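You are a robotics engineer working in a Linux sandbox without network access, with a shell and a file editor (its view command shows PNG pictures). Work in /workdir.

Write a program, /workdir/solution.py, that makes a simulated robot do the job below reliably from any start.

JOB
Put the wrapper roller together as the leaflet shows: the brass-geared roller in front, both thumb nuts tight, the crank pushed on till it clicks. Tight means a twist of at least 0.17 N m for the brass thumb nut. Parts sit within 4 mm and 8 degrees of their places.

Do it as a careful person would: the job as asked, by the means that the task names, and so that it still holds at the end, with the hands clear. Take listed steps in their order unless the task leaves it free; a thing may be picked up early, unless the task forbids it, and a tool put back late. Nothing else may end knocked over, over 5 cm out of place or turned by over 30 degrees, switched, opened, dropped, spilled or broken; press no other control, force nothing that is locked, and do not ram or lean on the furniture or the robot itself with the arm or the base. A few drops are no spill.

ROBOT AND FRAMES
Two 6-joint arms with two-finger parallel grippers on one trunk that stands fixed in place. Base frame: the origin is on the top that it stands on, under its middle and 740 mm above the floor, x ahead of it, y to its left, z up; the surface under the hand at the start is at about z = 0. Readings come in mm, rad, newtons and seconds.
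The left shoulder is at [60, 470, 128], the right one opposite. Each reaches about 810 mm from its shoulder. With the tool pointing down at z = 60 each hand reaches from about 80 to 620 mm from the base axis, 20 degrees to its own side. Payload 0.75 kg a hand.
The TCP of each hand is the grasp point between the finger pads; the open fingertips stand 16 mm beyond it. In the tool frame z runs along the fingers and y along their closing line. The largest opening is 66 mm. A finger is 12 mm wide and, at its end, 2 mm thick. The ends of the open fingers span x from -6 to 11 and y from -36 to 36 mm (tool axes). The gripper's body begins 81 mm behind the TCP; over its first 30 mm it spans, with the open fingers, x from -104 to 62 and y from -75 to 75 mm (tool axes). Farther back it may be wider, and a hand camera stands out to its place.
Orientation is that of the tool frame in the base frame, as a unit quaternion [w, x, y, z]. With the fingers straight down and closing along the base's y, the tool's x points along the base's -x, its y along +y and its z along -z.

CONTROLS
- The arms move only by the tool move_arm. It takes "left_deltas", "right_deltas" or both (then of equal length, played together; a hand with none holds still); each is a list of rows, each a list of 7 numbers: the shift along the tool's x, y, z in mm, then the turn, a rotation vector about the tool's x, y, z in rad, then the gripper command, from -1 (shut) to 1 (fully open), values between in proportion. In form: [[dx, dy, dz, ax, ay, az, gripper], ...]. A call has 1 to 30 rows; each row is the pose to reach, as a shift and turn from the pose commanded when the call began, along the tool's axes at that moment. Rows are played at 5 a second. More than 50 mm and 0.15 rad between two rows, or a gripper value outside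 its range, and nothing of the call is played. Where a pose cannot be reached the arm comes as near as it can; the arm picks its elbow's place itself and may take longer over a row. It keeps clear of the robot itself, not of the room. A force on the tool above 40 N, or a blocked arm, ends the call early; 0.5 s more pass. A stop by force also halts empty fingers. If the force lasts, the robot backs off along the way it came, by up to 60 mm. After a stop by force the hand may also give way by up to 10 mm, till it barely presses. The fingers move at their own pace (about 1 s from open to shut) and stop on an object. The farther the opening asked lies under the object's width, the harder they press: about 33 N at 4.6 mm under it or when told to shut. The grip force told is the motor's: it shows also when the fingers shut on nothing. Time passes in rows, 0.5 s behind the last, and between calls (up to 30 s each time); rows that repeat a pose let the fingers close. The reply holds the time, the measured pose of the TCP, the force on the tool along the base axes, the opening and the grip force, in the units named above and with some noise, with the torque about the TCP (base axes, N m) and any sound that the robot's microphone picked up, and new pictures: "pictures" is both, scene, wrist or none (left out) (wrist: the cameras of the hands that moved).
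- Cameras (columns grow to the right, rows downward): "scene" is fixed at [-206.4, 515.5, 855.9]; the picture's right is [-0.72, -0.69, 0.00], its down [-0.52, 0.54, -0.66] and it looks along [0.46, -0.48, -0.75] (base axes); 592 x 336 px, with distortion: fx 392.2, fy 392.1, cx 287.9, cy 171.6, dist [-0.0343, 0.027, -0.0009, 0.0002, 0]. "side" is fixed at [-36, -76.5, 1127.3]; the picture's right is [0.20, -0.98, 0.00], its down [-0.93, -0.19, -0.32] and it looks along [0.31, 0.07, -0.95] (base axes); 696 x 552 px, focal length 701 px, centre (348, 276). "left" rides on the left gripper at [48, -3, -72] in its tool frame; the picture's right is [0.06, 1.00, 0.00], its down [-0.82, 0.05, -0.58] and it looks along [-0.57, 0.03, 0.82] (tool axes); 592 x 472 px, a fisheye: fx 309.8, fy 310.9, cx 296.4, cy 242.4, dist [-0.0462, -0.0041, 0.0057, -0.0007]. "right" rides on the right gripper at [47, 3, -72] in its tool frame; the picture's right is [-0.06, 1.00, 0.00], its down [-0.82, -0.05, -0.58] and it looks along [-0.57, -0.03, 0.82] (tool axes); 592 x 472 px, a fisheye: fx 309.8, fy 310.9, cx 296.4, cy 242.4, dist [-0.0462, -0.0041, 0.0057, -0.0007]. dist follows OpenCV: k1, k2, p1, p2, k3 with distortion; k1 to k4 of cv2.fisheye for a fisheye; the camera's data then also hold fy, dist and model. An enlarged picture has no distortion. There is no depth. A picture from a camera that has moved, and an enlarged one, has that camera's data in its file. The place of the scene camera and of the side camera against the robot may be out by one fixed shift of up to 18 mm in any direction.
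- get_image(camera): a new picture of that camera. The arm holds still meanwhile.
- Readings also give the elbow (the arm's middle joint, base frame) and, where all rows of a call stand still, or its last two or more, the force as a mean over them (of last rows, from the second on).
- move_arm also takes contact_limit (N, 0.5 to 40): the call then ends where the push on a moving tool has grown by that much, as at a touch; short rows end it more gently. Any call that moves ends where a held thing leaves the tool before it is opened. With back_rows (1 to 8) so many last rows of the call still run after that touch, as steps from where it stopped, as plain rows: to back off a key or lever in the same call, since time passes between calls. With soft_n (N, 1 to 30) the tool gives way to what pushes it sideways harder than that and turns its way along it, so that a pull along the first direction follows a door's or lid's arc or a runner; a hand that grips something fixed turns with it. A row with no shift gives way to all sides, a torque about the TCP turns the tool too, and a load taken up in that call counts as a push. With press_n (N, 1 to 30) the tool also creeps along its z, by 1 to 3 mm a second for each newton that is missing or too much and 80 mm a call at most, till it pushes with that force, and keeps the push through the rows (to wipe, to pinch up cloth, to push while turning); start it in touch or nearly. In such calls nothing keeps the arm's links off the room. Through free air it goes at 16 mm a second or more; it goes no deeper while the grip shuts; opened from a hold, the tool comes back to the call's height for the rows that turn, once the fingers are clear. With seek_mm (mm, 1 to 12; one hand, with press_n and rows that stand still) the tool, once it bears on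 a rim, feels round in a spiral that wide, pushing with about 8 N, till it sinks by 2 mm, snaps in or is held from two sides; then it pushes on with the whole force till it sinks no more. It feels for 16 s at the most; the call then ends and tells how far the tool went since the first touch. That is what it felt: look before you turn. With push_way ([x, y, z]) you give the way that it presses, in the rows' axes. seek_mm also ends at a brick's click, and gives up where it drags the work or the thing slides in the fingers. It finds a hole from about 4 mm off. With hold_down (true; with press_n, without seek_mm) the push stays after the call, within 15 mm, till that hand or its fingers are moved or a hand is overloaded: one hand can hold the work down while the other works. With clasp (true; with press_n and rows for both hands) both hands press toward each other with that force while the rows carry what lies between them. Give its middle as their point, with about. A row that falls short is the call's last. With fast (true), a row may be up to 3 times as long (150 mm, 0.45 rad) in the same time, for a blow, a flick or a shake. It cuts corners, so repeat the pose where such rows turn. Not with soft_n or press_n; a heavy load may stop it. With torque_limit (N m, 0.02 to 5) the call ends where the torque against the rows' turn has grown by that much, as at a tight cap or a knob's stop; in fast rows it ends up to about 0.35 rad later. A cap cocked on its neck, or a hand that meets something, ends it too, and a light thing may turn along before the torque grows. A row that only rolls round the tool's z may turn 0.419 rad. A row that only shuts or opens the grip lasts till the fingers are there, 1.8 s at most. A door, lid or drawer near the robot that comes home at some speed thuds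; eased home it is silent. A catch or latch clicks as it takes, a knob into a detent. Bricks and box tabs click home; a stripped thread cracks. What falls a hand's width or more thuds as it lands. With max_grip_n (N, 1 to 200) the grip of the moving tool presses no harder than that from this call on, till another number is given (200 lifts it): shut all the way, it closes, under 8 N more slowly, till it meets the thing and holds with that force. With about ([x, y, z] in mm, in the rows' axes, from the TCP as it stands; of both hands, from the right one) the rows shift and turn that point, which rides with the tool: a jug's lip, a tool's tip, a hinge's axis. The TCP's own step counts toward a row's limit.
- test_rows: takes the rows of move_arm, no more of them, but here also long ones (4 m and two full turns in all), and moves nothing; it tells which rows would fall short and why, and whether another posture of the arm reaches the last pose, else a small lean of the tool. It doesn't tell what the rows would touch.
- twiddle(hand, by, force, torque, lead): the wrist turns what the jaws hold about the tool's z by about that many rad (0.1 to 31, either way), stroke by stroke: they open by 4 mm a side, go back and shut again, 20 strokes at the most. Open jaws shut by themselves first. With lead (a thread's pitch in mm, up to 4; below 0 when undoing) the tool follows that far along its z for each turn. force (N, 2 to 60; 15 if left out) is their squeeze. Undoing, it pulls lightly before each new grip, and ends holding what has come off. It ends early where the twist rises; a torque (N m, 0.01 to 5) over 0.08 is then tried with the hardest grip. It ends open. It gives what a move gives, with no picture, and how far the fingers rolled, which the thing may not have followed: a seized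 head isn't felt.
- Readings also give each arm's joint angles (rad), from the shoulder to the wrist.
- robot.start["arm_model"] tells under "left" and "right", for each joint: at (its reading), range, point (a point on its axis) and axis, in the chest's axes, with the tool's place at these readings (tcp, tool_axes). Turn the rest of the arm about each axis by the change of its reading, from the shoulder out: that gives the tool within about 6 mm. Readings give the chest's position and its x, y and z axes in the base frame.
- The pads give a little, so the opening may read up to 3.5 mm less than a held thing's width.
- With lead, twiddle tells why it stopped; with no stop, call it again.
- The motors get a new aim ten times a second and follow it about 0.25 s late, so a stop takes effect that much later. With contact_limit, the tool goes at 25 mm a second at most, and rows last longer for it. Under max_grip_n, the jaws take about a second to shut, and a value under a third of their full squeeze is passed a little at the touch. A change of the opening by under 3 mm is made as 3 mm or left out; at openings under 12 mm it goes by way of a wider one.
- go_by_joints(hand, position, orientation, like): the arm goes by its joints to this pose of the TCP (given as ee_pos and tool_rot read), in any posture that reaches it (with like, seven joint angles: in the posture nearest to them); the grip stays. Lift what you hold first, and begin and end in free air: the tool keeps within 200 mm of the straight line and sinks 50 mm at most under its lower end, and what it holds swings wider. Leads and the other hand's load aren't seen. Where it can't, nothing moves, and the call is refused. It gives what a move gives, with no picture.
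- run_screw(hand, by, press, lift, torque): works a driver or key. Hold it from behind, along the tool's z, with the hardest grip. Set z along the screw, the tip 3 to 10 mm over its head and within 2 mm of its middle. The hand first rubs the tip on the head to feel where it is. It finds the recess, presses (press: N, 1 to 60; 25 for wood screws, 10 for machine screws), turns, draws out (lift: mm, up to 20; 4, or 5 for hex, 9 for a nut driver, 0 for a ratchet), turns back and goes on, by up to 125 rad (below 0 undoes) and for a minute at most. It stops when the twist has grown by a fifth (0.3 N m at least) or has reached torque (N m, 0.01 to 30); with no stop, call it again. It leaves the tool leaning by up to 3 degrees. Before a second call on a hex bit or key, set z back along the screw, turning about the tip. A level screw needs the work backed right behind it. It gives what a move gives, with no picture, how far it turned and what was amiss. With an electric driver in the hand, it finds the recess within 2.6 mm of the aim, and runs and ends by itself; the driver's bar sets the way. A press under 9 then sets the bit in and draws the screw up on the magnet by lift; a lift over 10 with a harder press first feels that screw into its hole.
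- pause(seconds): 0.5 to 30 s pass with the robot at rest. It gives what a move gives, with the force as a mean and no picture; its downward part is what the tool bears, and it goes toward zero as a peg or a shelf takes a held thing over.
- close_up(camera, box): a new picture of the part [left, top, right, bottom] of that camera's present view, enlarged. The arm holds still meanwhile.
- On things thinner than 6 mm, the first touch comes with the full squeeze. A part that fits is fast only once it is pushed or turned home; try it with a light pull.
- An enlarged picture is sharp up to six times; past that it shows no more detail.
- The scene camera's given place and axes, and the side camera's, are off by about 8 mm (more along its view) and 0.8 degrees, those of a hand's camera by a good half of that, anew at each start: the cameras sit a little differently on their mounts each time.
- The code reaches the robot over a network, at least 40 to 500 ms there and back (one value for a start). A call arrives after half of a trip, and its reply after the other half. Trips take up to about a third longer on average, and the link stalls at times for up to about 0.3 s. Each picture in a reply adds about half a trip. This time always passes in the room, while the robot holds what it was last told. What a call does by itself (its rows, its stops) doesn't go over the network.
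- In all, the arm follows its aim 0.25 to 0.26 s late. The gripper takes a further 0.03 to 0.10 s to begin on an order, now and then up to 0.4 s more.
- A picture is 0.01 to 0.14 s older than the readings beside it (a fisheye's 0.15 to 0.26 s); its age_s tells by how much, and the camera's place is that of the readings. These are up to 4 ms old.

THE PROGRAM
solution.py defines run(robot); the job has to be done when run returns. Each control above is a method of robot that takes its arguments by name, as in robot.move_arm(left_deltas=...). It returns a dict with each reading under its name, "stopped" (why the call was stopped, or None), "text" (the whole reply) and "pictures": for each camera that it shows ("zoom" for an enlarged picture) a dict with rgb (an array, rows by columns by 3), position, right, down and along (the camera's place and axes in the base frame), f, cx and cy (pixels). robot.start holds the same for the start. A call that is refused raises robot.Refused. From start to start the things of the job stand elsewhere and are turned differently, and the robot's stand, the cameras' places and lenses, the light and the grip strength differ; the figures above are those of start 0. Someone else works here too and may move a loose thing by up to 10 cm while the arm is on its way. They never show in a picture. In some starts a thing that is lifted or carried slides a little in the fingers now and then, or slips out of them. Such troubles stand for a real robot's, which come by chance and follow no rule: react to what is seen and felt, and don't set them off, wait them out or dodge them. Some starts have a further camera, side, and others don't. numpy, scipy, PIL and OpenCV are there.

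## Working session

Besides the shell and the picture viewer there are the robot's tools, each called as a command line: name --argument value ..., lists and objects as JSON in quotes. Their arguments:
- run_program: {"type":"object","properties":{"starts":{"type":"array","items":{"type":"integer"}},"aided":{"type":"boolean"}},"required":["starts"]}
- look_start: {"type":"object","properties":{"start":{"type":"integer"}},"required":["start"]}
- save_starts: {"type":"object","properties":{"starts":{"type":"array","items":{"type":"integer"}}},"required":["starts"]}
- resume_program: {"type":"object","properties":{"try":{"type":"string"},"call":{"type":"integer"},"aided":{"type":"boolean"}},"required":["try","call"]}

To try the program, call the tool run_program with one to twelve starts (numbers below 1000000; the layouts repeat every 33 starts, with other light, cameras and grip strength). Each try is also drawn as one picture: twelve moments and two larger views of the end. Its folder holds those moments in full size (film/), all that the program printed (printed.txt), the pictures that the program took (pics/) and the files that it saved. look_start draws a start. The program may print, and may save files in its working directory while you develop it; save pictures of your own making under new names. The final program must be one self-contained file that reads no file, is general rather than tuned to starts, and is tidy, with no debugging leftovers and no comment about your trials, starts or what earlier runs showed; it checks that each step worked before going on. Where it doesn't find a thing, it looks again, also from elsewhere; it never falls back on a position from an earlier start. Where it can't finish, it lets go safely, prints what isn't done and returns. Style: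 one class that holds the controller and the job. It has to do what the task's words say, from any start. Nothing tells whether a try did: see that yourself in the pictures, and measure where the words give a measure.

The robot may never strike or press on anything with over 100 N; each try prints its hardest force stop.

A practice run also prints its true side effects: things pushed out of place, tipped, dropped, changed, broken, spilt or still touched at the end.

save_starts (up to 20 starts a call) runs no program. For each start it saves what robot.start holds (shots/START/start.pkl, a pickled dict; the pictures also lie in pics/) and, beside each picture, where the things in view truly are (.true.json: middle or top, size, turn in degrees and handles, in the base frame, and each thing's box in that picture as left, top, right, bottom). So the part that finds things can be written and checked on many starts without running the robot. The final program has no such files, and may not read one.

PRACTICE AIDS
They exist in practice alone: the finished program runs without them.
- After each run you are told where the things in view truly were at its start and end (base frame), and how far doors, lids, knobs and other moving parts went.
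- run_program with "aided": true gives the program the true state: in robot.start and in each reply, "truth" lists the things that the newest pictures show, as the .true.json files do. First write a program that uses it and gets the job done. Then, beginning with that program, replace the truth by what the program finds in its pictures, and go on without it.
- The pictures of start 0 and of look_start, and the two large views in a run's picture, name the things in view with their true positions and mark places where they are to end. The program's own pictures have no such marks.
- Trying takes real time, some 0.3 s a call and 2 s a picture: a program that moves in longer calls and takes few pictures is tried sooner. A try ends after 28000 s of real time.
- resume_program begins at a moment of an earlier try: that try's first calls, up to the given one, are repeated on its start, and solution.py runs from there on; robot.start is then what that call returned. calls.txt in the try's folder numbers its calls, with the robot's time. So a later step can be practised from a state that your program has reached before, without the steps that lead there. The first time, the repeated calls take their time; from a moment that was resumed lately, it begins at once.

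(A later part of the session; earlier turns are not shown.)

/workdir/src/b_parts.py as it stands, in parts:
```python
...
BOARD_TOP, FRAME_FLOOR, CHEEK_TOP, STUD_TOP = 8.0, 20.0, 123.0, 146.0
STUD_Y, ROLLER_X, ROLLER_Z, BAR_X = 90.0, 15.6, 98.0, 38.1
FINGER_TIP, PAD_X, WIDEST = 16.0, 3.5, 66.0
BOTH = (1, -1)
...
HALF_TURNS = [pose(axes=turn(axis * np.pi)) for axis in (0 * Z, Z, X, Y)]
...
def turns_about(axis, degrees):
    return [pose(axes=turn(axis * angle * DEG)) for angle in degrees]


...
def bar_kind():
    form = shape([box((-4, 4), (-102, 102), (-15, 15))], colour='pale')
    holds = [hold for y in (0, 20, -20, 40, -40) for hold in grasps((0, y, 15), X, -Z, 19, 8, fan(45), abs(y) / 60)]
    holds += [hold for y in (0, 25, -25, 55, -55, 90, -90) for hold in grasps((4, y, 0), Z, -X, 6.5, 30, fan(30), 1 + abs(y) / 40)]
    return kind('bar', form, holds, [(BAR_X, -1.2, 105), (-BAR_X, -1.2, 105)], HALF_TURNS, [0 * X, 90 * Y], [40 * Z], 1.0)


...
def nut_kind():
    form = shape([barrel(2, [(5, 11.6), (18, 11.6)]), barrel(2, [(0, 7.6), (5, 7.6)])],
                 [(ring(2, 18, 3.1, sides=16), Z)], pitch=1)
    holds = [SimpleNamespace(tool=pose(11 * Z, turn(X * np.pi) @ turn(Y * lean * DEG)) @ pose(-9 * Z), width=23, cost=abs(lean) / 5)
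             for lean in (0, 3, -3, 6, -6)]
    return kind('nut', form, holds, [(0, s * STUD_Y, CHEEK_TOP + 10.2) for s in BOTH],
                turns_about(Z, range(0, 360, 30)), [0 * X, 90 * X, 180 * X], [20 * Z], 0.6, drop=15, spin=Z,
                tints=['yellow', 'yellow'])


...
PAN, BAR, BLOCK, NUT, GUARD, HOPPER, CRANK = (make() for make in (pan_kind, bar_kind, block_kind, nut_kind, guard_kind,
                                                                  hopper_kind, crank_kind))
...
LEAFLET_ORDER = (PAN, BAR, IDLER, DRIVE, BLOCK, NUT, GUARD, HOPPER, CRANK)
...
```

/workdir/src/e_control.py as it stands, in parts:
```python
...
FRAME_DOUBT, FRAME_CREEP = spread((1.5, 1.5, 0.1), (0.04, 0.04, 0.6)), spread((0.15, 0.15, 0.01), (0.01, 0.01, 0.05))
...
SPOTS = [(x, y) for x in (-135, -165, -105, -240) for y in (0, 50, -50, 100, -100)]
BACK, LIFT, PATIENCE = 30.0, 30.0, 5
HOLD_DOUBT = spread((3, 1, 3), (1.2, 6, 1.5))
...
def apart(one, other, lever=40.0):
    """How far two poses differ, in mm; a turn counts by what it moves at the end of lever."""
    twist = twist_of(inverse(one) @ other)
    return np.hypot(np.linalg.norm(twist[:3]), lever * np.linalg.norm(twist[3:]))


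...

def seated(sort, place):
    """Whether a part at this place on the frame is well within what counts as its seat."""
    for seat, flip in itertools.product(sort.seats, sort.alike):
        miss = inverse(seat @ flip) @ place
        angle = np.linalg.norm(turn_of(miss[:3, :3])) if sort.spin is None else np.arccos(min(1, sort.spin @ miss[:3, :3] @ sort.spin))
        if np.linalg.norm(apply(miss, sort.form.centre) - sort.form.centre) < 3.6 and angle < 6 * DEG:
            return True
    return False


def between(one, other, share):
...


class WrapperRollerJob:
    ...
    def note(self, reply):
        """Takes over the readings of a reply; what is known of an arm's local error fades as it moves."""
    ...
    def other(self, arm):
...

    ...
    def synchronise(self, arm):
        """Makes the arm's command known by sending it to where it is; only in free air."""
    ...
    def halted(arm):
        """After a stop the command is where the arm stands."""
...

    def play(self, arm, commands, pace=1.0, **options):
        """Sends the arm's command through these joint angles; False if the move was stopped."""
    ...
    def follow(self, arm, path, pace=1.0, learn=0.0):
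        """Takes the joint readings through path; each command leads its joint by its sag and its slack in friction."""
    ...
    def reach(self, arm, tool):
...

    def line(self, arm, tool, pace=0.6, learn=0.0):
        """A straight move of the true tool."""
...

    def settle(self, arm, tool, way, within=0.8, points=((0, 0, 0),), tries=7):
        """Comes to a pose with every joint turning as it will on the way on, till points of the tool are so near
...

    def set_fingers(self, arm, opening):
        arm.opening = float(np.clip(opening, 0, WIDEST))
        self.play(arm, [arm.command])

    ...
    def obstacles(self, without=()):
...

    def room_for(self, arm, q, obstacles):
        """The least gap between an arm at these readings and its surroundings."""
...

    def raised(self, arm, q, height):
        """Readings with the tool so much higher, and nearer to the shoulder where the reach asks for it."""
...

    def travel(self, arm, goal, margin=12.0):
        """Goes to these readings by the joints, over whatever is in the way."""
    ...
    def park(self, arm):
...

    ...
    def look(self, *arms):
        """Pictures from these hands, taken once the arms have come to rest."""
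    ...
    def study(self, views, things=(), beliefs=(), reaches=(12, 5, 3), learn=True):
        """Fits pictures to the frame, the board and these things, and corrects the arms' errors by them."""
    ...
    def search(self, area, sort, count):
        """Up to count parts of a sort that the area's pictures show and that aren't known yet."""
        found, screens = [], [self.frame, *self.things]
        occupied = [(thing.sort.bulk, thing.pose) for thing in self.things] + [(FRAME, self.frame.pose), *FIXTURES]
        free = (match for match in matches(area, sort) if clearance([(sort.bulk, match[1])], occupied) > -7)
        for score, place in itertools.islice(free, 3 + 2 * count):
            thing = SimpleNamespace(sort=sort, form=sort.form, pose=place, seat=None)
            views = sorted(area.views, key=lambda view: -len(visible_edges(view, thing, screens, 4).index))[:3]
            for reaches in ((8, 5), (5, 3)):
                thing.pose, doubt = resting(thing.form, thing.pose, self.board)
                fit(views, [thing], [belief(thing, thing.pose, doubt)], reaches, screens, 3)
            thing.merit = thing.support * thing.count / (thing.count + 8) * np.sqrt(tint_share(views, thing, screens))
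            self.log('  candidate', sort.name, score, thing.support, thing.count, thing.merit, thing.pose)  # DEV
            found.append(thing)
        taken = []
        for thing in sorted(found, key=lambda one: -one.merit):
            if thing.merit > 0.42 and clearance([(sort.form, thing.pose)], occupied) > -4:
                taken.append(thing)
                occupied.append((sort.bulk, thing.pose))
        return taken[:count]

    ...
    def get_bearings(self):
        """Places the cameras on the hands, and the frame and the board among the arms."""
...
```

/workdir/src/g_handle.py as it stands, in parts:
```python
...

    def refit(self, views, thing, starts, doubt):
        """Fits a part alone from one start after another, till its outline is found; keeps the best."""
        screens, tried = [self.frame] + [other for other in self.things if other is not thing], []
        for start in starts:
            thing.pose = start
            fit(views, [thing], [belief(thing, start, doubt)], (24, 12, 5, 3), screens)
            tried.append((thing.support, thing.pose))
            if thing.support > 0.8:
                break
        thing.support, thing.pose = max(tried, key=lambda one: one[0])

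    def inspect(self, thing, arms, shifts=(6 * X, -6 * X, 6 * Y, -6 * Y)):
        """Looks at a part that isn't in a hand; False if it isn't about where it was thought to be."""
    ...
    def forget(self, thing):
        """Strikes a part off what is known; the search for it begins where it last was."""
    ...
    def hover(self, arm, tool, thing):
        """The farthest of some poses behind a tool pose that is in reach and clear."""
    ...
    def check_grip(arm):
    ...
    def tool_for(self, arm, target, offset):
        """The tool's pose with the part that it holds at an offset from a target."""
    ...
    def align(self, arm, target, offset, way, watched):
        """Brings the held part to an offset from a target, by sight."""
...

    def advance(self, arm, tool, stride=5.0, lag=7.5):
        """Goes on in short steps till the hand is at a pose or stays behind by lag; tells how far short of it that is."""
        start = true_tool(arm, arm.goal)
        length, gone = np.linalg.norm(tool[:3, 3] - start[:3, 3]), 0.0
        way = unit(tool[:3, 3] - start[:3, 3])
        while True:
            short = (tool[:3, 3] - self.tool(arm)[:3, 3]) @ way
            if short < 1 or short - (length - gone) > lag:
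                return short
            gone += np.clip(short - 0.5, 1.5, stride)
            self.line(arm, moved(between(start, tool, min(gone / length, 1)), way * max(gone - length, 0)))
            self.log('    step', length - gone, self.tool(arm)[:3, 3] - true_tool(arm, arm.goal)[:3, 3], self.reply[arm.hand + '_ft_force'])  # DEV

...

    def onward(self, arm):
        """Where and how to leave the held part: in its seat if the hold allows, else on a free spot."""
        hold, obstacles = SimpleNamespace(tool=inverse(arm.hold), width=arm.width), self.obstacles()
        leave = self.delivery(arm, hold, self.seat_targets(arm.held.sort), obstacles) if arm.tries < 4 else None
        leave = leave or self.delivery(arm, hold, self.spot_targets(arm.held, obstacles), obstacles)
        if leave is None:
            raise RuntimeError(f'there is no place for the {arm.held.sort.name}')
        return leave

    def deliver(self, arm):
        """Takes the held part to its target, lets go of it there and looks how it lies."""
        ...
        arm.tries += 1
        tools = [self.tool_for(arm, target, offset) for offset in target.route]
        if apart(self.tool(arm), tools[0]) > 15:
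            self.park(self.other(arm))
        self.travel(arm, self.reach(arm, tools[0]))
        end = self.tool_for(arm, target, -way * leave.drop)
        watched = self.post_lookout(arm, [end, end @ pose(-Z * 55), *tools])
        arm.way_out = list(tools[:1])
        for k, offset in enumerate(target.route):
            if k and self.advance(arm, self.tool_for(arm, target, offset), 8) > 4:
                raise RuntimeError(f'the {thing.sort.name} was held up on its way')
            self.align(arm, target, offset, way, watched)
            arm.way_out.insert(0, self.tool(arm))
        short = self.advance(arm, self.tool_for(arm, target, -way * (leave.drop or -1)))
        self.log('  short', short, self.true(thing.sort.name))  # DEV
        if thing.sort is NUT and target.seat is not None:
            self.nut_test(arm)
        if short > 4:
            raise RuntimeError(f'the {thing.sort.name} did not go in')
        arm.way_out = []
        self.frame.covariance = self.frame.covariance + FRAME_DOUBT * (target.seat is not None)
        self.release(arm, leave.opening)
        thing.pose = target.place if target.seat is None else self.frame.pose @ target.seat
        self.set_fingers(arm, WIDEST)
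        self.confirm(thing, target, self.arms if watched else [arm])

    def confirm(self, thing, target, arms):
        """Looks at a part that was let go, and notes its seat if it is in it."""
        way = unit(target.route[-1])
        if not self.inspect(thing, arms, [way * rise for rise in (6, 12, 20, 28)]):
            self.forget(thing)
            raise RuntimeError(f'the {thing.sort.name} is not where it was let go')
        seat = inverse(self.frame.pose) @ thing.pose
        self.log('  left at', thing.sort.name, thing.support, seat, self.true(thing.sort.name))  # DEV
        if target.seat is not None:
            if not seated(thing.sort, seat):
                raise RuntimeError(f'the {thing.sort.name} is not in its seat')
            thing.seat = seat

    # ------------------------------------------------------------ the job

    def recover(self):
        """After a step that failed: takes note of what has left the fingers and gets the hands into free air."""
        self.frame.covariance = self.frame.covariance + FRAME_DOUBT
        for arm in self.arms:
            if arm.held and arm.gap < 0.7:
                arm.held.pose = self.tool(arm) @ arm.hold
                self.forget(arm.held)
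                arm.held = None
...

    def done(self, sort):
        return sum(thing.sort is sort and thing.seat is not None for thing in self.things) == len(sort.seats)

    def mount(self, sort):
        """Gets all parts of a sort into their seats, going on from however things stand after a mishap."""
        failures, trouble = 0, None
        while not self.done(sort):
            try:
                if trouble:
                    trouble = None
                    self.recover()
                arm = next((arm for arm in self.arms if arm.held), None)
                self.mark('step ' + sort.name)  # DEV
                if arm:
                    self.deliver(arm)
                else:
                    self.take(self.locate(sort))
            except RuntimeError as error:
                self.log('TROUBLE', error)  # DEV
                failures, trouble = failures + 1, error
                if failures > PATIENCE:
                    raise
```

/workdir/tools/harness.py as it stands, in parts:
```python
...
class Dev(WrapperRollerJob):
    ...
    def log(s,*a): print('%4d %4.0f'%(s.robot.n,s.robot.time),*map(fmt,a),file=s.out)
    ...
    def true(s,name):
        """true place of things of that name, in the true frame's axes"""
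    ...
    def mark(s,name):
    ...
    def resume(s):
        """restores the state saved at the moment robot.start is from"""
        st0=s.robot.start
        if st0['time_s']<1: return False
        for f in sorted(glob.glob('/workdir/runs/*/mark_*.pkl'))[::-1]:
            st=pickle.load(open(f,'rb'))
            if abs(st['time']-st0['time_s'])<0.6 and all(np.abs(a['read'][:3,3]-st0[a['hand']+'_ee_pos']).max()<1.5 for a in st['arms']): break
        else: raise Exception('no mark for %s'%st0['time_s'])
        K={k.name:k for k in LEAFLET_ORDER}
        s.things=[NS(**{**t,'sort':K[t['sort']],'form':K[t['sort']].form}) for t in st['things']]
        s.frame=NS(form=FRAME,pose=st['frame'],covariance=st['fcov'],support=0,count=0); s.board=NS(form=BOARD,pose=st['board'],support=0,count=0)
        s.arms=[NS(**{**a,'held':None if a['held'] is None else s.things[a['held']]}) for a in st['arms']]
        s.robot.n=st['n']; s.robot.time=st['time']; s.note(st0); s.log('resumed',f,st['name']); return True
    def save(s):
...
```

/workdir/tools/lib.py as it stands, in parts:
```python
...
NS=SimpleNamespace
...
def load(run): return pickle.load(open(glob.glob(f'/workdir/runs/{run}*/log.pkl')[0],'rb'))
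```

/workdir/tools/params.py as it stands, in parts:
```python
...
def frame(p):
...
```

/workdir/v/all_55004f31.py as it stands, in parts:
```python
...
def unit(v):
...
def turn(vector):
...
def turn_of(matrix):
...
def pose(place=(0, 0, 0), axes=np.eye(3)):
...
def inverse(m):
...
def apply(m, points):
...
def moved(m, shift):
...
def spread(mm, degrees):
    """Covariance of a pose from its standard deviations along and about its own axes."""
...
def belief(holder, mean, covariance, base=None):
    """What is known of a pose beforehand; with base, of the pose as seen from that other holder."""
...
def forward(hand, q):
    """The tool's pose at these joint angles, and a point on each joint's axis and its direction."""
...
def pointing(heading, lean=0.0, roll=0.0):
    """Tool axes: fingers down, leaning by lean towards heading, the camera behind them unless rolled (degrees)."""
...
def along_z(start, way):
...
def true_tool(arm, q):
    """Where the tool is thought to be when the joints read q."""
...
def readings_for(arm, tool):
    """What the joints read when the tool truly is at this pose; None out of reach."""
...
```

```bash
cd /workdir && cat > /tmp/tr.py <<'EOF'
import sys; sys.path.insert(0,'/workdir/tools')
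from lib import *
d=glob.glob('/workdir/runs/%s*'%sys.argv[1])[0]; T=pickle.load(open(d+'/dev.pkl','rb'))['traces']
np.set_printoptions(precision=1,suppress=True,linewidth=220,sign=' ',floatmode='fixed')
for t in T:
    if int(sys.argv[2])<=t['n']<=int(sys.argv[3]):
        h=t['hand']; e=forward(h,t['q'])[0][:3,3]-forward(h,t['goal'])[0][:3,3]
        print(t['n'],h[0],'ways',''.join('-0+'[int(w)+1] for w in t['ways']),'q-goal',(t['q']-t['goal'])*1000,'cmd-q',(t['cmd']-t['q'])*1000,'xyz',e)
EOF
python3 /tmp/tr.py 024_start3 256 300; python3 /tmp/tr.py 024_start3 365 380
```

```text
256 l ways +-++-+ q-goal [-0.6  6.8  0.1  1.1 -0.4  4.3] cmd-q [  5.7 -41.0   2.1   1.0  -3.2   4.0] xyz [ 0.3 -0.2 -3.5]
257 l ways +-++-+ q-goal [-0.0  1.4  5.8 -3.7  7.0 -0.7] cmd-q [  5.6 -41.1  -3.7   4.9 -10.3   5.6] xyz [-1.1  2.2 -2.4]
258 l ways +-++-+ q-goal [ 1.4 -3.7  9.0 -2.5 -6.7  0.3] cmd-q [  4.1 -36.7  -9.9   5.6  -0.1   4.9] xyz [-0.4  0.1 -0.8]
262 l ways +-++-+ q-goal [ 1.4 -4.1  6.9 -1.7 -5.1 -2.7] cmd-q [  3.4 -34.4 -12.3   6.1   1.7   7.8] xyz [-0.5 -0.0  0.0]
263 l ways 0-+0-0 q-goal [  2.3 -10.9  16.4   1.7 -11.3  -2.7] cmd-q [ -3.1 -24.3 -27.3  -0.9  12.0   4.9] xyz [-1.8 -0.3  0.7]
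264 l ways 0-+0-0 q-goal [  2.1 -12.5  15.7   1.7 -12.6  -2.8] cmd-q [ -2.9 -22.8 -26.6  -1.0  13.3   5.0] xyz [-1.5 -0.5  1.7]
265 l ways 0-+0-0 q-goal [  0.9 -11.8   9.2   1.3  -9.5  -2.8] cmd-q [ -1.7 -23.5 -20.1  -0.6  10.2   5.0] xyz [-0.6 -0.4  3.3]
266 l ways 00+0-0 q-goal [  0.3 -11.1  13.7  -0.1 -12.7  -0.8] cmd-q [ -1.1 -10.1 -24.5   0.8  13.4   3.0] xyz [-0.3  0.1  1.6]
267 l ways 00+0-0 q-goal [-0.1 -9.9 -3.2 -0.2  0.9  0.1] cmd-q [ -0.7 -11.3  -7.6   0.9  -0.2   2.1] xyz [ 0.2 -0.1  6.1]
268 l ways 00+0-0 q-goal [-0.3 -8.9 -9.6  1.7  3.9  0.1] cmd-q [ -0.5 -12.3  -1.3  -1.0  -3.2   2.1] xyz [ 0.5 -0.8  7.5]
269 l ways 0+-0+- q-goal [-1.8 -0.9  3.0  3.4  4.2 -2.2] cmd-q [  1.0  -6.3 -25.8  -2.6   6.4  -0.6] xyz [-0.8  1.2 -0.4]
270 l ways --++-+ q-goal [ 0.2  1.9 -5.1 -1.2  3.7  0.5] cmd-q [ -5.5 -37.1  -5.8   6.9  -3.0   6.7] xyz [ 0.2 -0.1  0.5]
271 r ways --+-++ q-goal [ -6.8  -8.7  -9.9   9.0   1.3 -18.7] cmd-q [  2.8 -16.1   4.5  -6.0   0.2  21.1] xyz [-0.0  0.2  5.0]
274 l ways 0++0-0 q-goal [-2.8 -5.2  3.8  2.3 -4.7 -1.9] cmd-q [  2.0  -2.1 -14.7  -1.6   5.3   4.1] xyz [ 0.8  0.6  1.6]
276 r ways ++++-- q-goal [  3.1   9.7  -4.0 -13.5  -6.5  23.1] cmd-q [  5.3  -2.1   3.6  22.1  -2.7 -21.4] xyz [ 0.5  1.0 -5.4]
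280 l ways +-++-+ q-goal [-2.3  4.2 -8.1  3.4  6.4 -4.1] cmd-q [  7.4 -36.8  -4.7   1.2  -3.4  12.3] xyz [ 0.6  0.2  0.3]
281 l ways 0-+0-0 q-goal [ -1.3   4.8 -10.1  -2.0   3.7   4.9] cmd-q [  3.8 -40.8   3.8  -1.1  -5.8   1.6] xyz [ 1.6 -0.1  0.5]
282 l ways 0-+0-0 q-goal [ -1.6   3.5 -12.5  -2.0   4.6   4.9] cmd-q [  4.0 -39.5   6.2  -1.1  -6.7   1.5] xyz [ 1.9 -0.2  1.9]
283 l ways 0-+0-0 q-goal [ -1.6  -5.5 -13.6  -2.0   4.9   4.9] cmd-q [  4.1 -30.5   7.3  -1.2  -7.0   1.5] xyz [ 1.8 -0.1  6.9]
284 l ways 00+0-0 q-goal [ -1.5 -16.9 -10.3  -1.9   1.2   4.9] cmd-q [ 4.0 -5.0  4.0 -1.3 -3.3  1.5] xyz [ 1.7 -0.1 11.9]
285 l ways -+-++- q-goal [-1.2 -0.9  9.1  1.8 -1.4  2.1] cmd-q [ -0.9  -7.1 -27.4   0.1   9.3  -0.6] xyz [-0.7  1.1 -2.2]
286 l ways 0-++-+ q-goal [-1.4 -3.9 11.1  1.0 -9.9  3.8] cmd-q [  3.9 -32.1 -17.4   0.9   7.8   7.7] xyz [ 0.3  0.4 -1.3]
288 r ways ----++ q-goal [ -2.9 -10.6  11.3  13.9  -0.7 -14.7] cmd-q [  0.7 -14.7 -21.8  -8.6   4.7  14.9] xyz [-3.3  1.8 -0.9]
291 l ways 0++0-0 q-goal [  1.4  -1.9  12.1  -3.0 -14.4   6.9] cmd-q [  1.1  -6.1 -18.4  -0.1  12.3  -0.5] xyz [ 0.4 -0.6 -2.7]
292 r ways ++-+-- q-goal [ 4.5 17.3 -2.8 -9.1 -3.2 13.9] cmd-q [  3.8  -9.3 -13.3  17.5  -2.4 -16.3] xyz [  0.1   1.9 -10.1]
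296 l ways +-++-+ q-goal [ 0.9 -0.7  1.4  0.7  0.3 -1.9] cmd-q [  5.4 -34.4 -13.7   2.7   4.8   9.8] xyz [-0.7 -0.2 -0.1]
297 l ways +-++-+ q-goal [-2.7 -0.1 -5.7  0.8  6.9  2.1] cmd-q [  8.3 -34.4  -7.8   2.0  -2.1   7.3] xyz [ 0.6  1.2  1.8]
298 l ways +-++-+ q-goal [ 0.8  2.7 -1.8 -2.4  0.5  0.1] cmd-q [  6.1 -37.2  -8.8   4.8   0.9   8.3] xyz [ 0.3 -0.2 -0.9]
365 r ways +++--+ q-goal [-1.3 -1.2  2.0 -3.0 -2.1  0.3] cmd-q [  3.5   0.1 -16.3  -1.3   6.3   3.5] xyz [ 0.9 -0.8  0.1]
366 r ways +++--+ q-goal [-1.3 -0.6 -5.7 -0.0  6.9 -3.7] cmd-q [  4.6   0.4 -10.3  -1.9  -1.0   7.2] xyz [ 0.4 -0.6  2.0]
367 r ways +++--+ q-goal [-2.4  0.9 -4.6  1.6  0.8 -4.7] cmd-q [ 6.4 -0.7 -8.5 -3.5  1.7 10.0] xyz [ 1.2 -0.0  1.0]
368 r ways +++--+ q-goal [-1.9  1.2  2.2  1.8 -2.6 -1.7] cmd-q [  7.1  -1.5 -13.0  -4.4   4.7   9.4] xyz [ 0.5 -0.4 -1.3]
369 r ways +++--+ q-goal [-1.3  3.1 -2.8 -1.0  0.4  2.3] cmd-q [ 7.4 -3.9 -9.1 -2.6  3.0  6.2] xyz [ 1.0 -0.1 -0.6]
370 r ways +++--+ q-goal [-0.2  2.2  0.9 -1.0  2.6  0.3] cmd-q [  7.0  -4.7 -11.4  -2.1   0.6   7.0] xyz [-0.1 -0.7 -1.5]
371 r ways +++--+ q-goal [-0.1  3.9 -2.2  0.1  3.5  0.3] cmd-q [ 7.0 -7.5 -8.8 -2.7 -1.7  6.9] xyz [-0.0 -0.1 -1.4]
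372 r ways 0++0-+ q-goal [-0.9  5.4  1.4  4.5 -2.2 -2.8] cmd-q [  3.3 -10.9 -11.3  -2.1   2.3   9.8] xyz [-0.2  0.5 -3.3]
373 r ways 0++0-+ q-goal [-0.6  3.9  0.6  5.3 -2.2 -5.8] cmd-q [  3.0  -9.4 -10.5  -2.9   2.3  12.9] xyz [-0.3  0.8 -2.3]
374 r ways 0++0-+ q-goal [-0.4  2.1 -9.7  4.1  6.8 -1.9] cmd-q [ 2.9 -7.6 -0.2 -1.7 -6.7  9.0] xyz [ 0.1  1.0  1.8]
375 r ways 0++0-+ q-goal [-0.1  2.3 -9.3  5.0  6.5 -2.0] cmd-q [ 2.5 -7.8 -0.6 -2.6 -6.4  9.0] xyz [-0.1  1.2  1.5]
376 r ways 0++0-+ q-goal [-0.2  3.1 -9.8  3.8  6.5 -3.1] cmd-q [ 2.7 -8.6 -0.0 -1.4 -6.4 10.1] xyz [ 0.2  1.1  1.4]
377 r ways 0++0-+ q-goal [-0.2  0.4 -6.4  3.7  5.5 -4.1] cmd-q [ 2.6 -5.9 -3.5 -1.4 -5.4 11.2] xyz [-0.2  0.7  1.6]
378 r ways 0++0-+ q-goal [ -0.4  -1.4 -12.9   4.2  11.5  -4.0] cmd-q [  2.8  -4.1   3.1  -1.8 -11.4  11.0] xyz [ 0.1  0.9  4.5]
379 r ways 0++0-+ q-goal [  0.8  -6.1 -13.8   0.4  10.0  -0.8] cmd-q [ 1.7  0.6  3.9  1.9 -9.9  7.8] xyz [ 0.5  1.2  7.3]
380 r ways 0++0-+ q-goal [  1.7 -11.7 -13.7  -1.7  10.0   2.4] cmd-q [ 0.8  6.2  3.8  4.1 -9.9  4.6] xyz [  0.5   1.3  10.2]
```

```bash
cd /workdir && SC=1.5 COLS=2 python3 tools/show.py 024_start12 82 83
```

```text
(no output)
```

View /workdir/v/m.png

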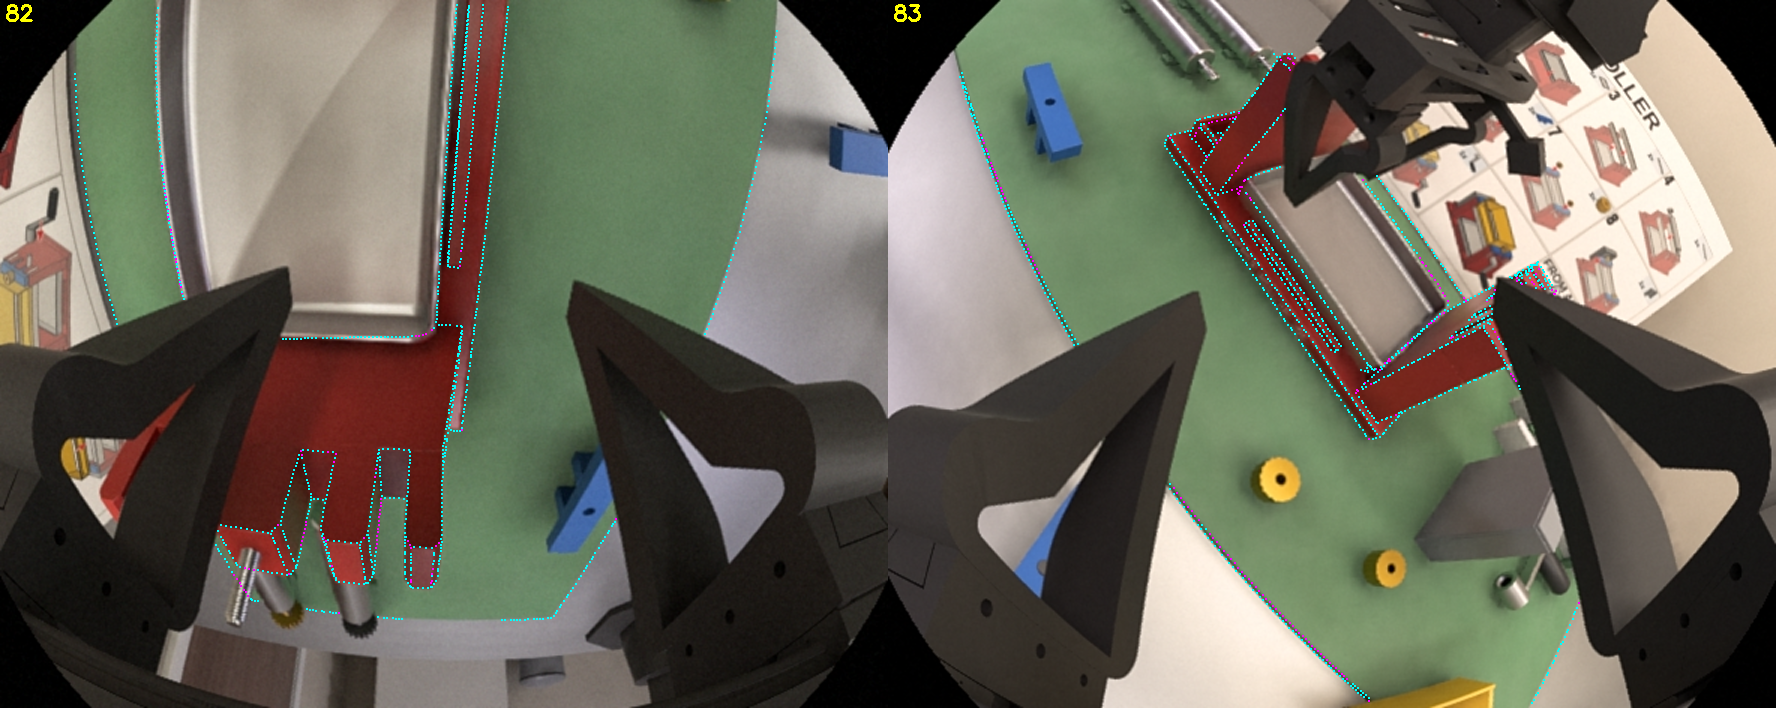

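```bash
cd /workdir && python3 - <<'EOF'
import re
def sub(path,a,b,cnt=1):
    s=open(path).read()
    assert a in s,(path,a)
    open(path,'w').write(s.replace(a,b,cnt))
P='src/b_parts.py'
sub(P,"[(BAR_X, -1.2, 105), (-BAR_X, -1.2, 105)], HALF_TURNS, [0 * X, 90 * Y], [40 * Z], 1.0)","[(BAR_X, -1.2, 105), (-BAR_X, -1.2, 105)], HALF_TURNS, [0 * X, 90 * Y], [40 * Z], 1.0,\n                drop=15)")
sub(P,"[(0, s * STUD_Y, CHEEK_TOP + 10.2) for s in BOTH],\n                turns_about(Z, range(0, 360, 30)), [0 * X, 90 * X, 180 * X], [20 * Z], 0.6, drop=15, spin=Z,",
 "[(0, s * STUD_Y, CHEEK_TOP + 10.2 + THREAD) for s in BOTH],\n                turns_about(Z, range(0, 360, 30)), [0 * X, 90 * X, 180 * X], [14 * Z], 0.6, drop=3, spin=Z,")
sub(P,"STUD_Y, ROLLER_X, ROLLER_Z, BAR_X = 90.0, 15.6, 98.0, 38.1","STUD_Y, THREAD, ROLLER_X, ROLLER_Z, BAR_X = 90.0, 5.9, 15.6, 98.0, 38.1")
P='src/e_control.py'
sub(P,'''def seated(sort, place):
    """Whether a part at this place on the frame is well within what counts as its seat."""
    for seat, flip in itertools.product(sort.seats, sort.alike):
        miss = inverse(seat @ flip) @ place
        angle = np.linalg.norm(turn_of(miss[:3, :3])) if sort.spin is None else np.arccos(min(1, sort.spin @ miss[:3, :3] @ sort.spin))
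        if np.linalg.norm(apply(miss, sort.form.centre) - sort.form.centre) < 3.6 and angle < 6 * DEG:
            return True
    return False
''','''def seated(sort, seat, place):
    """Whether a part at this place is well within what counts as that seat."""
    miss = inverse(seat) @ place
    angle = np.linalg.norm(turn_of(miss[:3, :3])) if sort.spin is None else np.arccos(min(1, sort.spin @ miss[:3, :3] @ sort.spin))
    return np.linalg.norm(apply(miss, sort.form.centre) - sort.form.centre) < 3.4 and angle < 6 * DEG
''')
sub(P,"BACK, LIFT, PATIENCE = 30.0, 30.0, 5","""BACK, LIFT, PATIENCE = 30.0, 30.0, 8
SEAT_DOUBT = spread((1.5, 1.5, 0.5), (0.4, 0.4, 1))
FEELING = np.array([(0, 0), (1.3, 0), (0, 1.3), (-1.3, 0), (0, -1.3)])
WOUND_BACK, STROKE, SNUG, TIGHT = 2.7, 5.4, 0.12, 0.21""")
sub(P,'''    def set_fingers(self, arm, opening):''','''    def relax(self, arm):
        """Takes the strain off an arm: its command goes to the middle of the band in which friction holds it."""
        arm.goal, arm.ways = arm.q, np.zeros(6)
        self.play(arm, [arm.q + arm.sag])

    def roll(self, arm, angle, stride=0.4, **options):
        """Turns the hand about its own axis; tells the motor's torque at the end, positive against a clockwise turn."""
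        count = int(abs(angle) / stride) + 1
        rows = [[0, 0, 0, 0, 0, angle * (k + 1) / count, float(2 * arm.opening / WIDEST - 1)] for k in range(count)]
        reply = self.note(self.robot.move_arm(**{arm.hand + '_deltas': rows}, pictures='none', **options))
        torque = -np.dot(reply[arm.hand + '_ft_torque'], arm.read[:3, 2])
        self.log('    roll', angle, apply(inverse(self.frame.pose), self.tool(arm)[:3, 3]), arm.q[5], arm.gap, torque, reply['stopped'] or '')  # DEV
        if reply['stopped']:
            self.halted(arm)
            self.relax(arm)
        else:
            change = np.eye(6)[5] * SIGN[arm.hand] * angle
            arm.aim, arm.command, arm.goal = arm.aim @ pose(axes=turn(Z * angle)), arm.command + change, arm.goal + change
        return torque

    def set_fingers(self, arm, opening):''')
P='src/g_handle.py'
s=open(P).read()
a=s.index("    def advance("); b=s.index("    def onward(")
s=s[:a]+'''    def advance(self, arm, tool, enough, stride=5.0, lag=7.5):
        """Brings the held part on in short steps, keeping it on its line, till the hand is at a pose or stays behind by lag.

        Where it is held up more than enough mm short of there, it feels about sideways. Tells how far short it ends."""
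        start, point = true_tool(arm, arm.goal), apply(arm.hold, arm.held.form.centre)
        length, way = np.linalg.norm(tool[:3, 3] - start[:3, 3]), unit(tool[:3, 3] - start[:3, 3])
        sideways, feeling = along_z(tool[:3, 3], way)[:3, :2], list(FEELING)
        gone, trim, aside = 0.0, np.zeros(2), np.zeros(2)
        while True:
            short = (tool[:3, 3] - self.tool(arm)[:3, 3]) @ way
            held_up = short - (length - gone) > lag
            if short < 1 or held_up and (short < enough or not feeling):
                return short
            miss = (apply(self.tool(arm), point) - apply(between(start, tool, min(gone / length, 1)), point)) @ sideways - aside
            trim = np.clip(trim - 0.5 * miss * (np.linalg.norm(miss) > 0.4), -3, 3)
            if held_up:
                aside = feeling.pop(0)
            else:
                gone += np.clip(short - 0.5, 1.5, stride)
            shift = way * max(gone - length, 0) + sideways @ (trim + aside)
            self.line(arm, moved(between(start, tool, min(gone / length, 1)), shift))
            self.check_grip(arm)
            self.log('    step', length - gone, self.tool(arm)[:3, 3] - true_tool(arm, arm.goal)[:3, 3] + sideways @ (trim + aside), sideways @ trim, self.reply[arm.hand + '_ft_force'])  # DEV

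    def release(self, arm, opening):
        """Opens the fingers and draws them off the part."""
        thing, tool = arm.held, self.tool(arm)
        if apart(true_tool(arm, arm.goal), tool) > 2.5:
            self.relax(arm)
        thing.pose, arm.held = tool @ arm.hold, None
        self.set_fingers(arm, opening)
        self.line(arm, self.hover(arm, tool, thing), 0.3)

'''+s[b:]
a=s.index("        for k, offset in enumerate(target.route):"); b=s.index("    def done(")
s=s[:a]+'''        for k, offset in enumerate(target.route):
            if k and self.advance(arm, self.tool_for(arm, target, offset), 4, 8) > 4:
                raise RuntimeError(f'the {thing.sort.name} was held up on its way')
            self.align(arm, target, offset, way, watched)
            arm.way_out.insert(0, self.tool(arm))
        if thing.sort is CRANK and target.seat is not None:  # DEV
            self.crank_test(arm, target)  # DEV
        enough = np.inf if target.seat is None else max(4, target.drop - leave.drop)
        short = self.advance(arm, self.tool_for(arm, target, -way * (leave.drop or -1)), enough)
        self.log('  short', short, self.true(thing.sort.name))  # DEV
        if short > enough:
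            raise RuntimeError(f'the {thing.sort.name} did not go in')
        arm.way_out = []
        self.frame.covariance = self.frame.covariance + FRAME_DOUBT * (target.seat is not None)
        self.release(arm, leave.opening)
        self.set_fingers(arm, WIDEST)
        if target.seat is not None:
            self.confirm(thing, target.seat, arm, watched)
        elif not self.inspect(thing, self.arms if watched else [arm]):
            self.forget(thing)

    def in_seat(self, thing, seat, arms):
        """Whether pictures show a part in a seat about as well as anywhere near it; leaves it where they show it best."""
        views, sort = self.look(*arms), thing.sort
        self.study(views, learn=False)
        place, way = self.frame.pose @ seat, self.frame.pose[:3, :3] @ unit(sort.route[-1])
        self.refit(views, thing, [moved(place, way * rise) for rise in (0, 6, 12, 20, 28)], spread(3, 4), good=1)
        free, free_pose = thing.support, thing.pose
        self.refit(views, thing, [place], SEAT_DOUBT, reaches=(8, 5, 3))
        self.log('  left at', sort.name, 'free', free, inverse(self.frame.pose) @ free_pose, 'seat', thing.support, thing.count, inverse(self.frame.pose) @ thing.pose, self.true(sort.name))  # DEV
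        if thing.support < free - 0.12 or not seated(sort, place, thing.pose):
            thing.support, thing.pose = free, free_pose
        self.study(views, [thing], [belief(thing, thing.pose, spread(0.2, 0.1))], (3,))
        return thing.support > 0.5 and seated(sort, place, thing.pose)

    def confirm(self, thing, seat, arm, watched):
        """Looks, if need be from two heights, whether a part that was let go is in its seat, and notes that."""
        arms = [arm, self.other(arm)] if watched else [arm]
        thing.seat = None
        if not self.in_seat(thing, seat, arms):
            self.follow(arm, [self.raised(arm, arm.q, 60)], 0.6)
            if not self.in_seat(thing, seat, arms):
                if thing.support < 0.5:
                    self.forget(thing)
                raise RuntimeError(f'the {thing.sort.name} is not in its seat')
        thing.seat = inverse(self.frame.pose) @ thing.pose

    # ------------------------------------------------------------ the nuts

    def wrench(self, seat):
        """The hand for turning a nut down into a seat, and its pose on the frame: as upright as the reach allows, wound back."""
        middle = apply(self.frame.pose @ seat, 11 * Z)
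        for lean, arm in itertools.product(range(12), self.arms[::1 if middle[1] > 0 else -1]):
            x, y, _ = middle - SHOULDER[arm.hand]
            tool = pose(middle, pointing(np.arctan2(y, x) / DEG, lean)) @ pose(-9 * Z)
            q = readings_for(arm, tool)
            if q is not None and readings_for(arm, tool @ pose(-Z * 18)) is not None:
                q[5] = -SIGN[arm.hand] * WOUND_BACK
                return arm, inverse(self.frame.pose) @ true_tool(arm, q)
        raise RuntimeError('no hand reaches the nut')

    def tighten(self, nut):
        """Turns a nut down stroke by stroke, till the twist that it takes, less the wrist's own friction, is well over tight."""
        stud = min(NUT.seats, key=lambda seat: np.linalg.norm(seat[:3, 3] - nut.seat[:3, 3]))
        seat = moved(stud, -Z * THREAD)
        arm, hold = self.wrench(seat)
        self.park(self.other(arm))
        arm.opening = 46
        self.travel(arm, self.reach(arm, self.frame.pose @ hold @ pose(-Z * 14)))
        self.study(self.look(arm))
        arm.way_out = [self.tool(arm)]
        drags, twists = [self.roll(arm, 0.2, 0.07)], []
        for stroke in range(18):
            tool = self.frame.pose @ hold
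            if stroke == 0 or apart(self.tool(arm), tool, 10) > 2:
                self.settle(arm, tool, tool[:3, 2], 1.0, tries=4)
                self.relax(arm)
            self.set_fingers(arm, 0)
            if abs(arm.gap - 22) > 3:
                self.set_fingers(arm, 46)
                raise RuntimeError('the fingers did not shut on the nut')
            twist = self.roll(arm, 0.2, 0.07) - np.mean(drags)
            if twist > SNUG:
                twists.append(twist)
            else:
                self.roll(arm, STROKE - 0.2, 0.4 if stroke < 6 else 0.2, torque_limit=0.2)
            self.set_fingers(arm, 38)
            self.log('  stroke', stroke, twist, np.mean(drags))  # DEV
            if twists and max(twists) > max(TIGHT, TIGHT + 0.03 * (4 - len(twists))):
                break
            drags.append(-self.roll(arm, -WOUND_BACK - SIGN[arm.hand] * arm.goal[5]))
        self.frame.covariance = self.frame.covariance + FRAME_DOUBT
        arm.way_out, arm.opening = [], WIDEST
        self.follow(arm, [self.raised(arm, arm.q, 15), self.raised(arm, arm.q, 50)], 0.4)
        if max(twists, default=0) < TIGHT:
            raise RuntimeError('a nut did not get tight')
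        nut.tight = True
        self.confirm(nut, seat, arm, False)

    # ------------------------------------------------------------ the job

    def recover(self):
        """After a step that failed: takes note of what has left the fingers and gets the hands into free air."""
        self.frame.covariance = self.frame.covariance + FRAME_DOUBT
        for arm in self.arms:
            if arm.held and arm.gap < 0.7:
                arm.held.pose = self.tool(arm) @ arm.hold
                self.forget(arm.held)
                arm.held = None
            way_out, arm.way_out = arm.way_out, []
            if not way_out and not arm.held and self.room_for(arm, arm.q, self.obstacles()) < 5:
                way_out = [self.tool(arm) @ pose(-Z * BACK)]
            for tool in way_out:
                if readings_for(arm, tool) is not None:
                    self.line(arm, tool, 0.3)
            for _ in range(5):
                if self.room_for(arm, arm.q, self.obstacles()) < 3:
                    self.follow(arm, [self.raised(arm, arm.q, 25)], 0.3)

'''+s[b:]
s=s.replace('''    def refit(self, views, thing, starts, doubt):
        """Fits a part alone from one start after another, till its outline is found; keeps the best."""''','''    def refit(self, views, thing, starts, doubt, good=0.8, reaches=(24, 12, 5, 3)):
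        """Fits a part alone from one start after another, till so good a share of its outline is found; keeps the best."""''')
s=s.replace("[belief(thing, start, doubt)], (24, 12, 5, 3), screens)","[belief(thing, start, doubt)], reaches, screens)").replace("if thing.support > 0.8:","if thing.support > good:")
s=s.replace('''    def done(self, sort):
        return sum(thing.sort is sort and thing.seat is not None for thing in self.things) == len(sort.seats)
''','''    def slack_nuts(self):
        return [thing for thing in self.things if thing.sort is NUT and thing.seat is not None and not thing.tight]

    def done(self, sort):
        seats_taken = sum(thing.sort is sort and thing.seat is not None for thing in self.things)
        return seats_taken == len(sort.seats) and not (sort is NUT and self.slack_nuts())
''')
s=s.replace('''                    self.deliver(arm)
                else:''','''                    self.deliver(arm)
                elif self.slack_nuts():
                    self.tighten(self.slack_nuts()[0])
                else:''')
open(P,'w').write(s)
sub('src/e_control.py',"pose=place, seat=None)","pose=place, seat=None, tight=False)")
sub('tools/harness.py',"s.things=[NS(**{**t,","s.things=[NS(**{'tight':False,**t,")
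EOF
cat > solution.py <<'EOF'
import sys; sys.path.insert(0,'/workdir/tools')
from harness import *
class D(Dev):
    def crank_test(s,arm,target):
        s.mark('crank aligned')
        raise Exception('end')
def run(robot):
    j=D(robot)
    try:
        if not j.resume():
            for arm in j.arms: j.synchronise(arm)
            for arm in j.arms: j.park(arm)
            j.get_bearings(); j.mark('bearings')
        else: j.recover()
        for sort in LEAFLET_ORDER: j.mount(sort)
    except Exception: j.log(traceback.format_exc()[-900:])
    finally: j.save()
EOF
python3 -c "
import sys; sys.path.insert(0,'tools'); import harness"
```

```text
(no output)
```

resume_program --try "024_start3" --call 418 --aided true

```text
start 3: the program ran to its end; ended at 2144 s after 1026 calls; force stops 0; side effects: roll guard is still touched; picture: runs/027_start3/film.png
truly, at the start (base frame, mm): steel flour pan middle [274.0, 395.0, 18.0], turned 43.0 degrees; white wiper bar middle [536.0, -331.0, 23.0], turned 114.0 degrees; drive roller middle [490.0, 281.0, 25.0], turned 0.0 degrees; blue bearing block middle [262.0, 213.0, 23.0], turned 5.0 degrees; white wiper bar middle [470.0, -290.0, 23.0], turned -90.0 degrees; idler roller middle [420.0, 292.0, 25.0], turned 0.0 degrees; blue bearing block middle [159.0, 18.0, 15.0], turned 86.0 degrees; yellow hopper middle [205.0, -322.0, 26.0], turned -117.0 degrees; grey gear guard middle [375.0, -195.0, 58.0], turned -90.0 degrees; brass thumb nut middle [282.0, -74.0, 17.0], turned -77.0 degrees; brass thumb nut middle [263.0, -189.0, 17.0], turned -112.0 degrees; crank middle [400.0, -317.0, 19.0], turned 0.0 degrees; red roller frame middle [415.0, 14.0, 77.0], turned -90.0 degrees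; green drying board middle [385.0, 0.0, 11.0], turned -90.0 degrees; wrapper roller leaflet middle [637.0, 0.0, 133.0], turned -90.0 degrees
truly, at the end (base frame, mm): steel flour pan middle [419.0, -3.0, 31.0], turned 88.0 degrees; white wiper bar middle [457.0, -5.0, 105.0], turned 88.0 degrees; drive roller middle [404.0, -10.0, 98.0], turned -2.0 degrees; blue bearing block middle [424.0, 86.0, 118.0], turned 88.0 degrees; white wiper bar middle [382.0, -2.0, 105.0], turned 88.0 degrees; idler roller middle [436.0, 0.0, 98.0], turned 178.0 degrees; blue bearing block middle [415.0, -94.0, 118.0], turned 88.0 degrees; yellow hopper middle [204.0, -323.0, 26.0], turned -118.0 degrees; grey gear guard middle [431.0, 121.0, 88.0], turned 89.0 degrees; brass thumb nut middle [423.0, 86.0, 142.0], turned -33.0 degrees; brass thumb nut middle [416.0, -94.0, 142.0], turned 69.0 degrees; crank middle [400.0, -322.0, 19.0], turned 0.0 degrees; red roller frame middle [420.0, 10.0, 77.0], turned -92.0 degrees; green drying board middle [385.0, -4.0, 11.0], turned -90.0 degrees; wrapper roller leaflet middle [637.0, 0.0, 133.0], turned -90.0 degrees
calls 1444 pics 131 real 1982 cpu 43
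```

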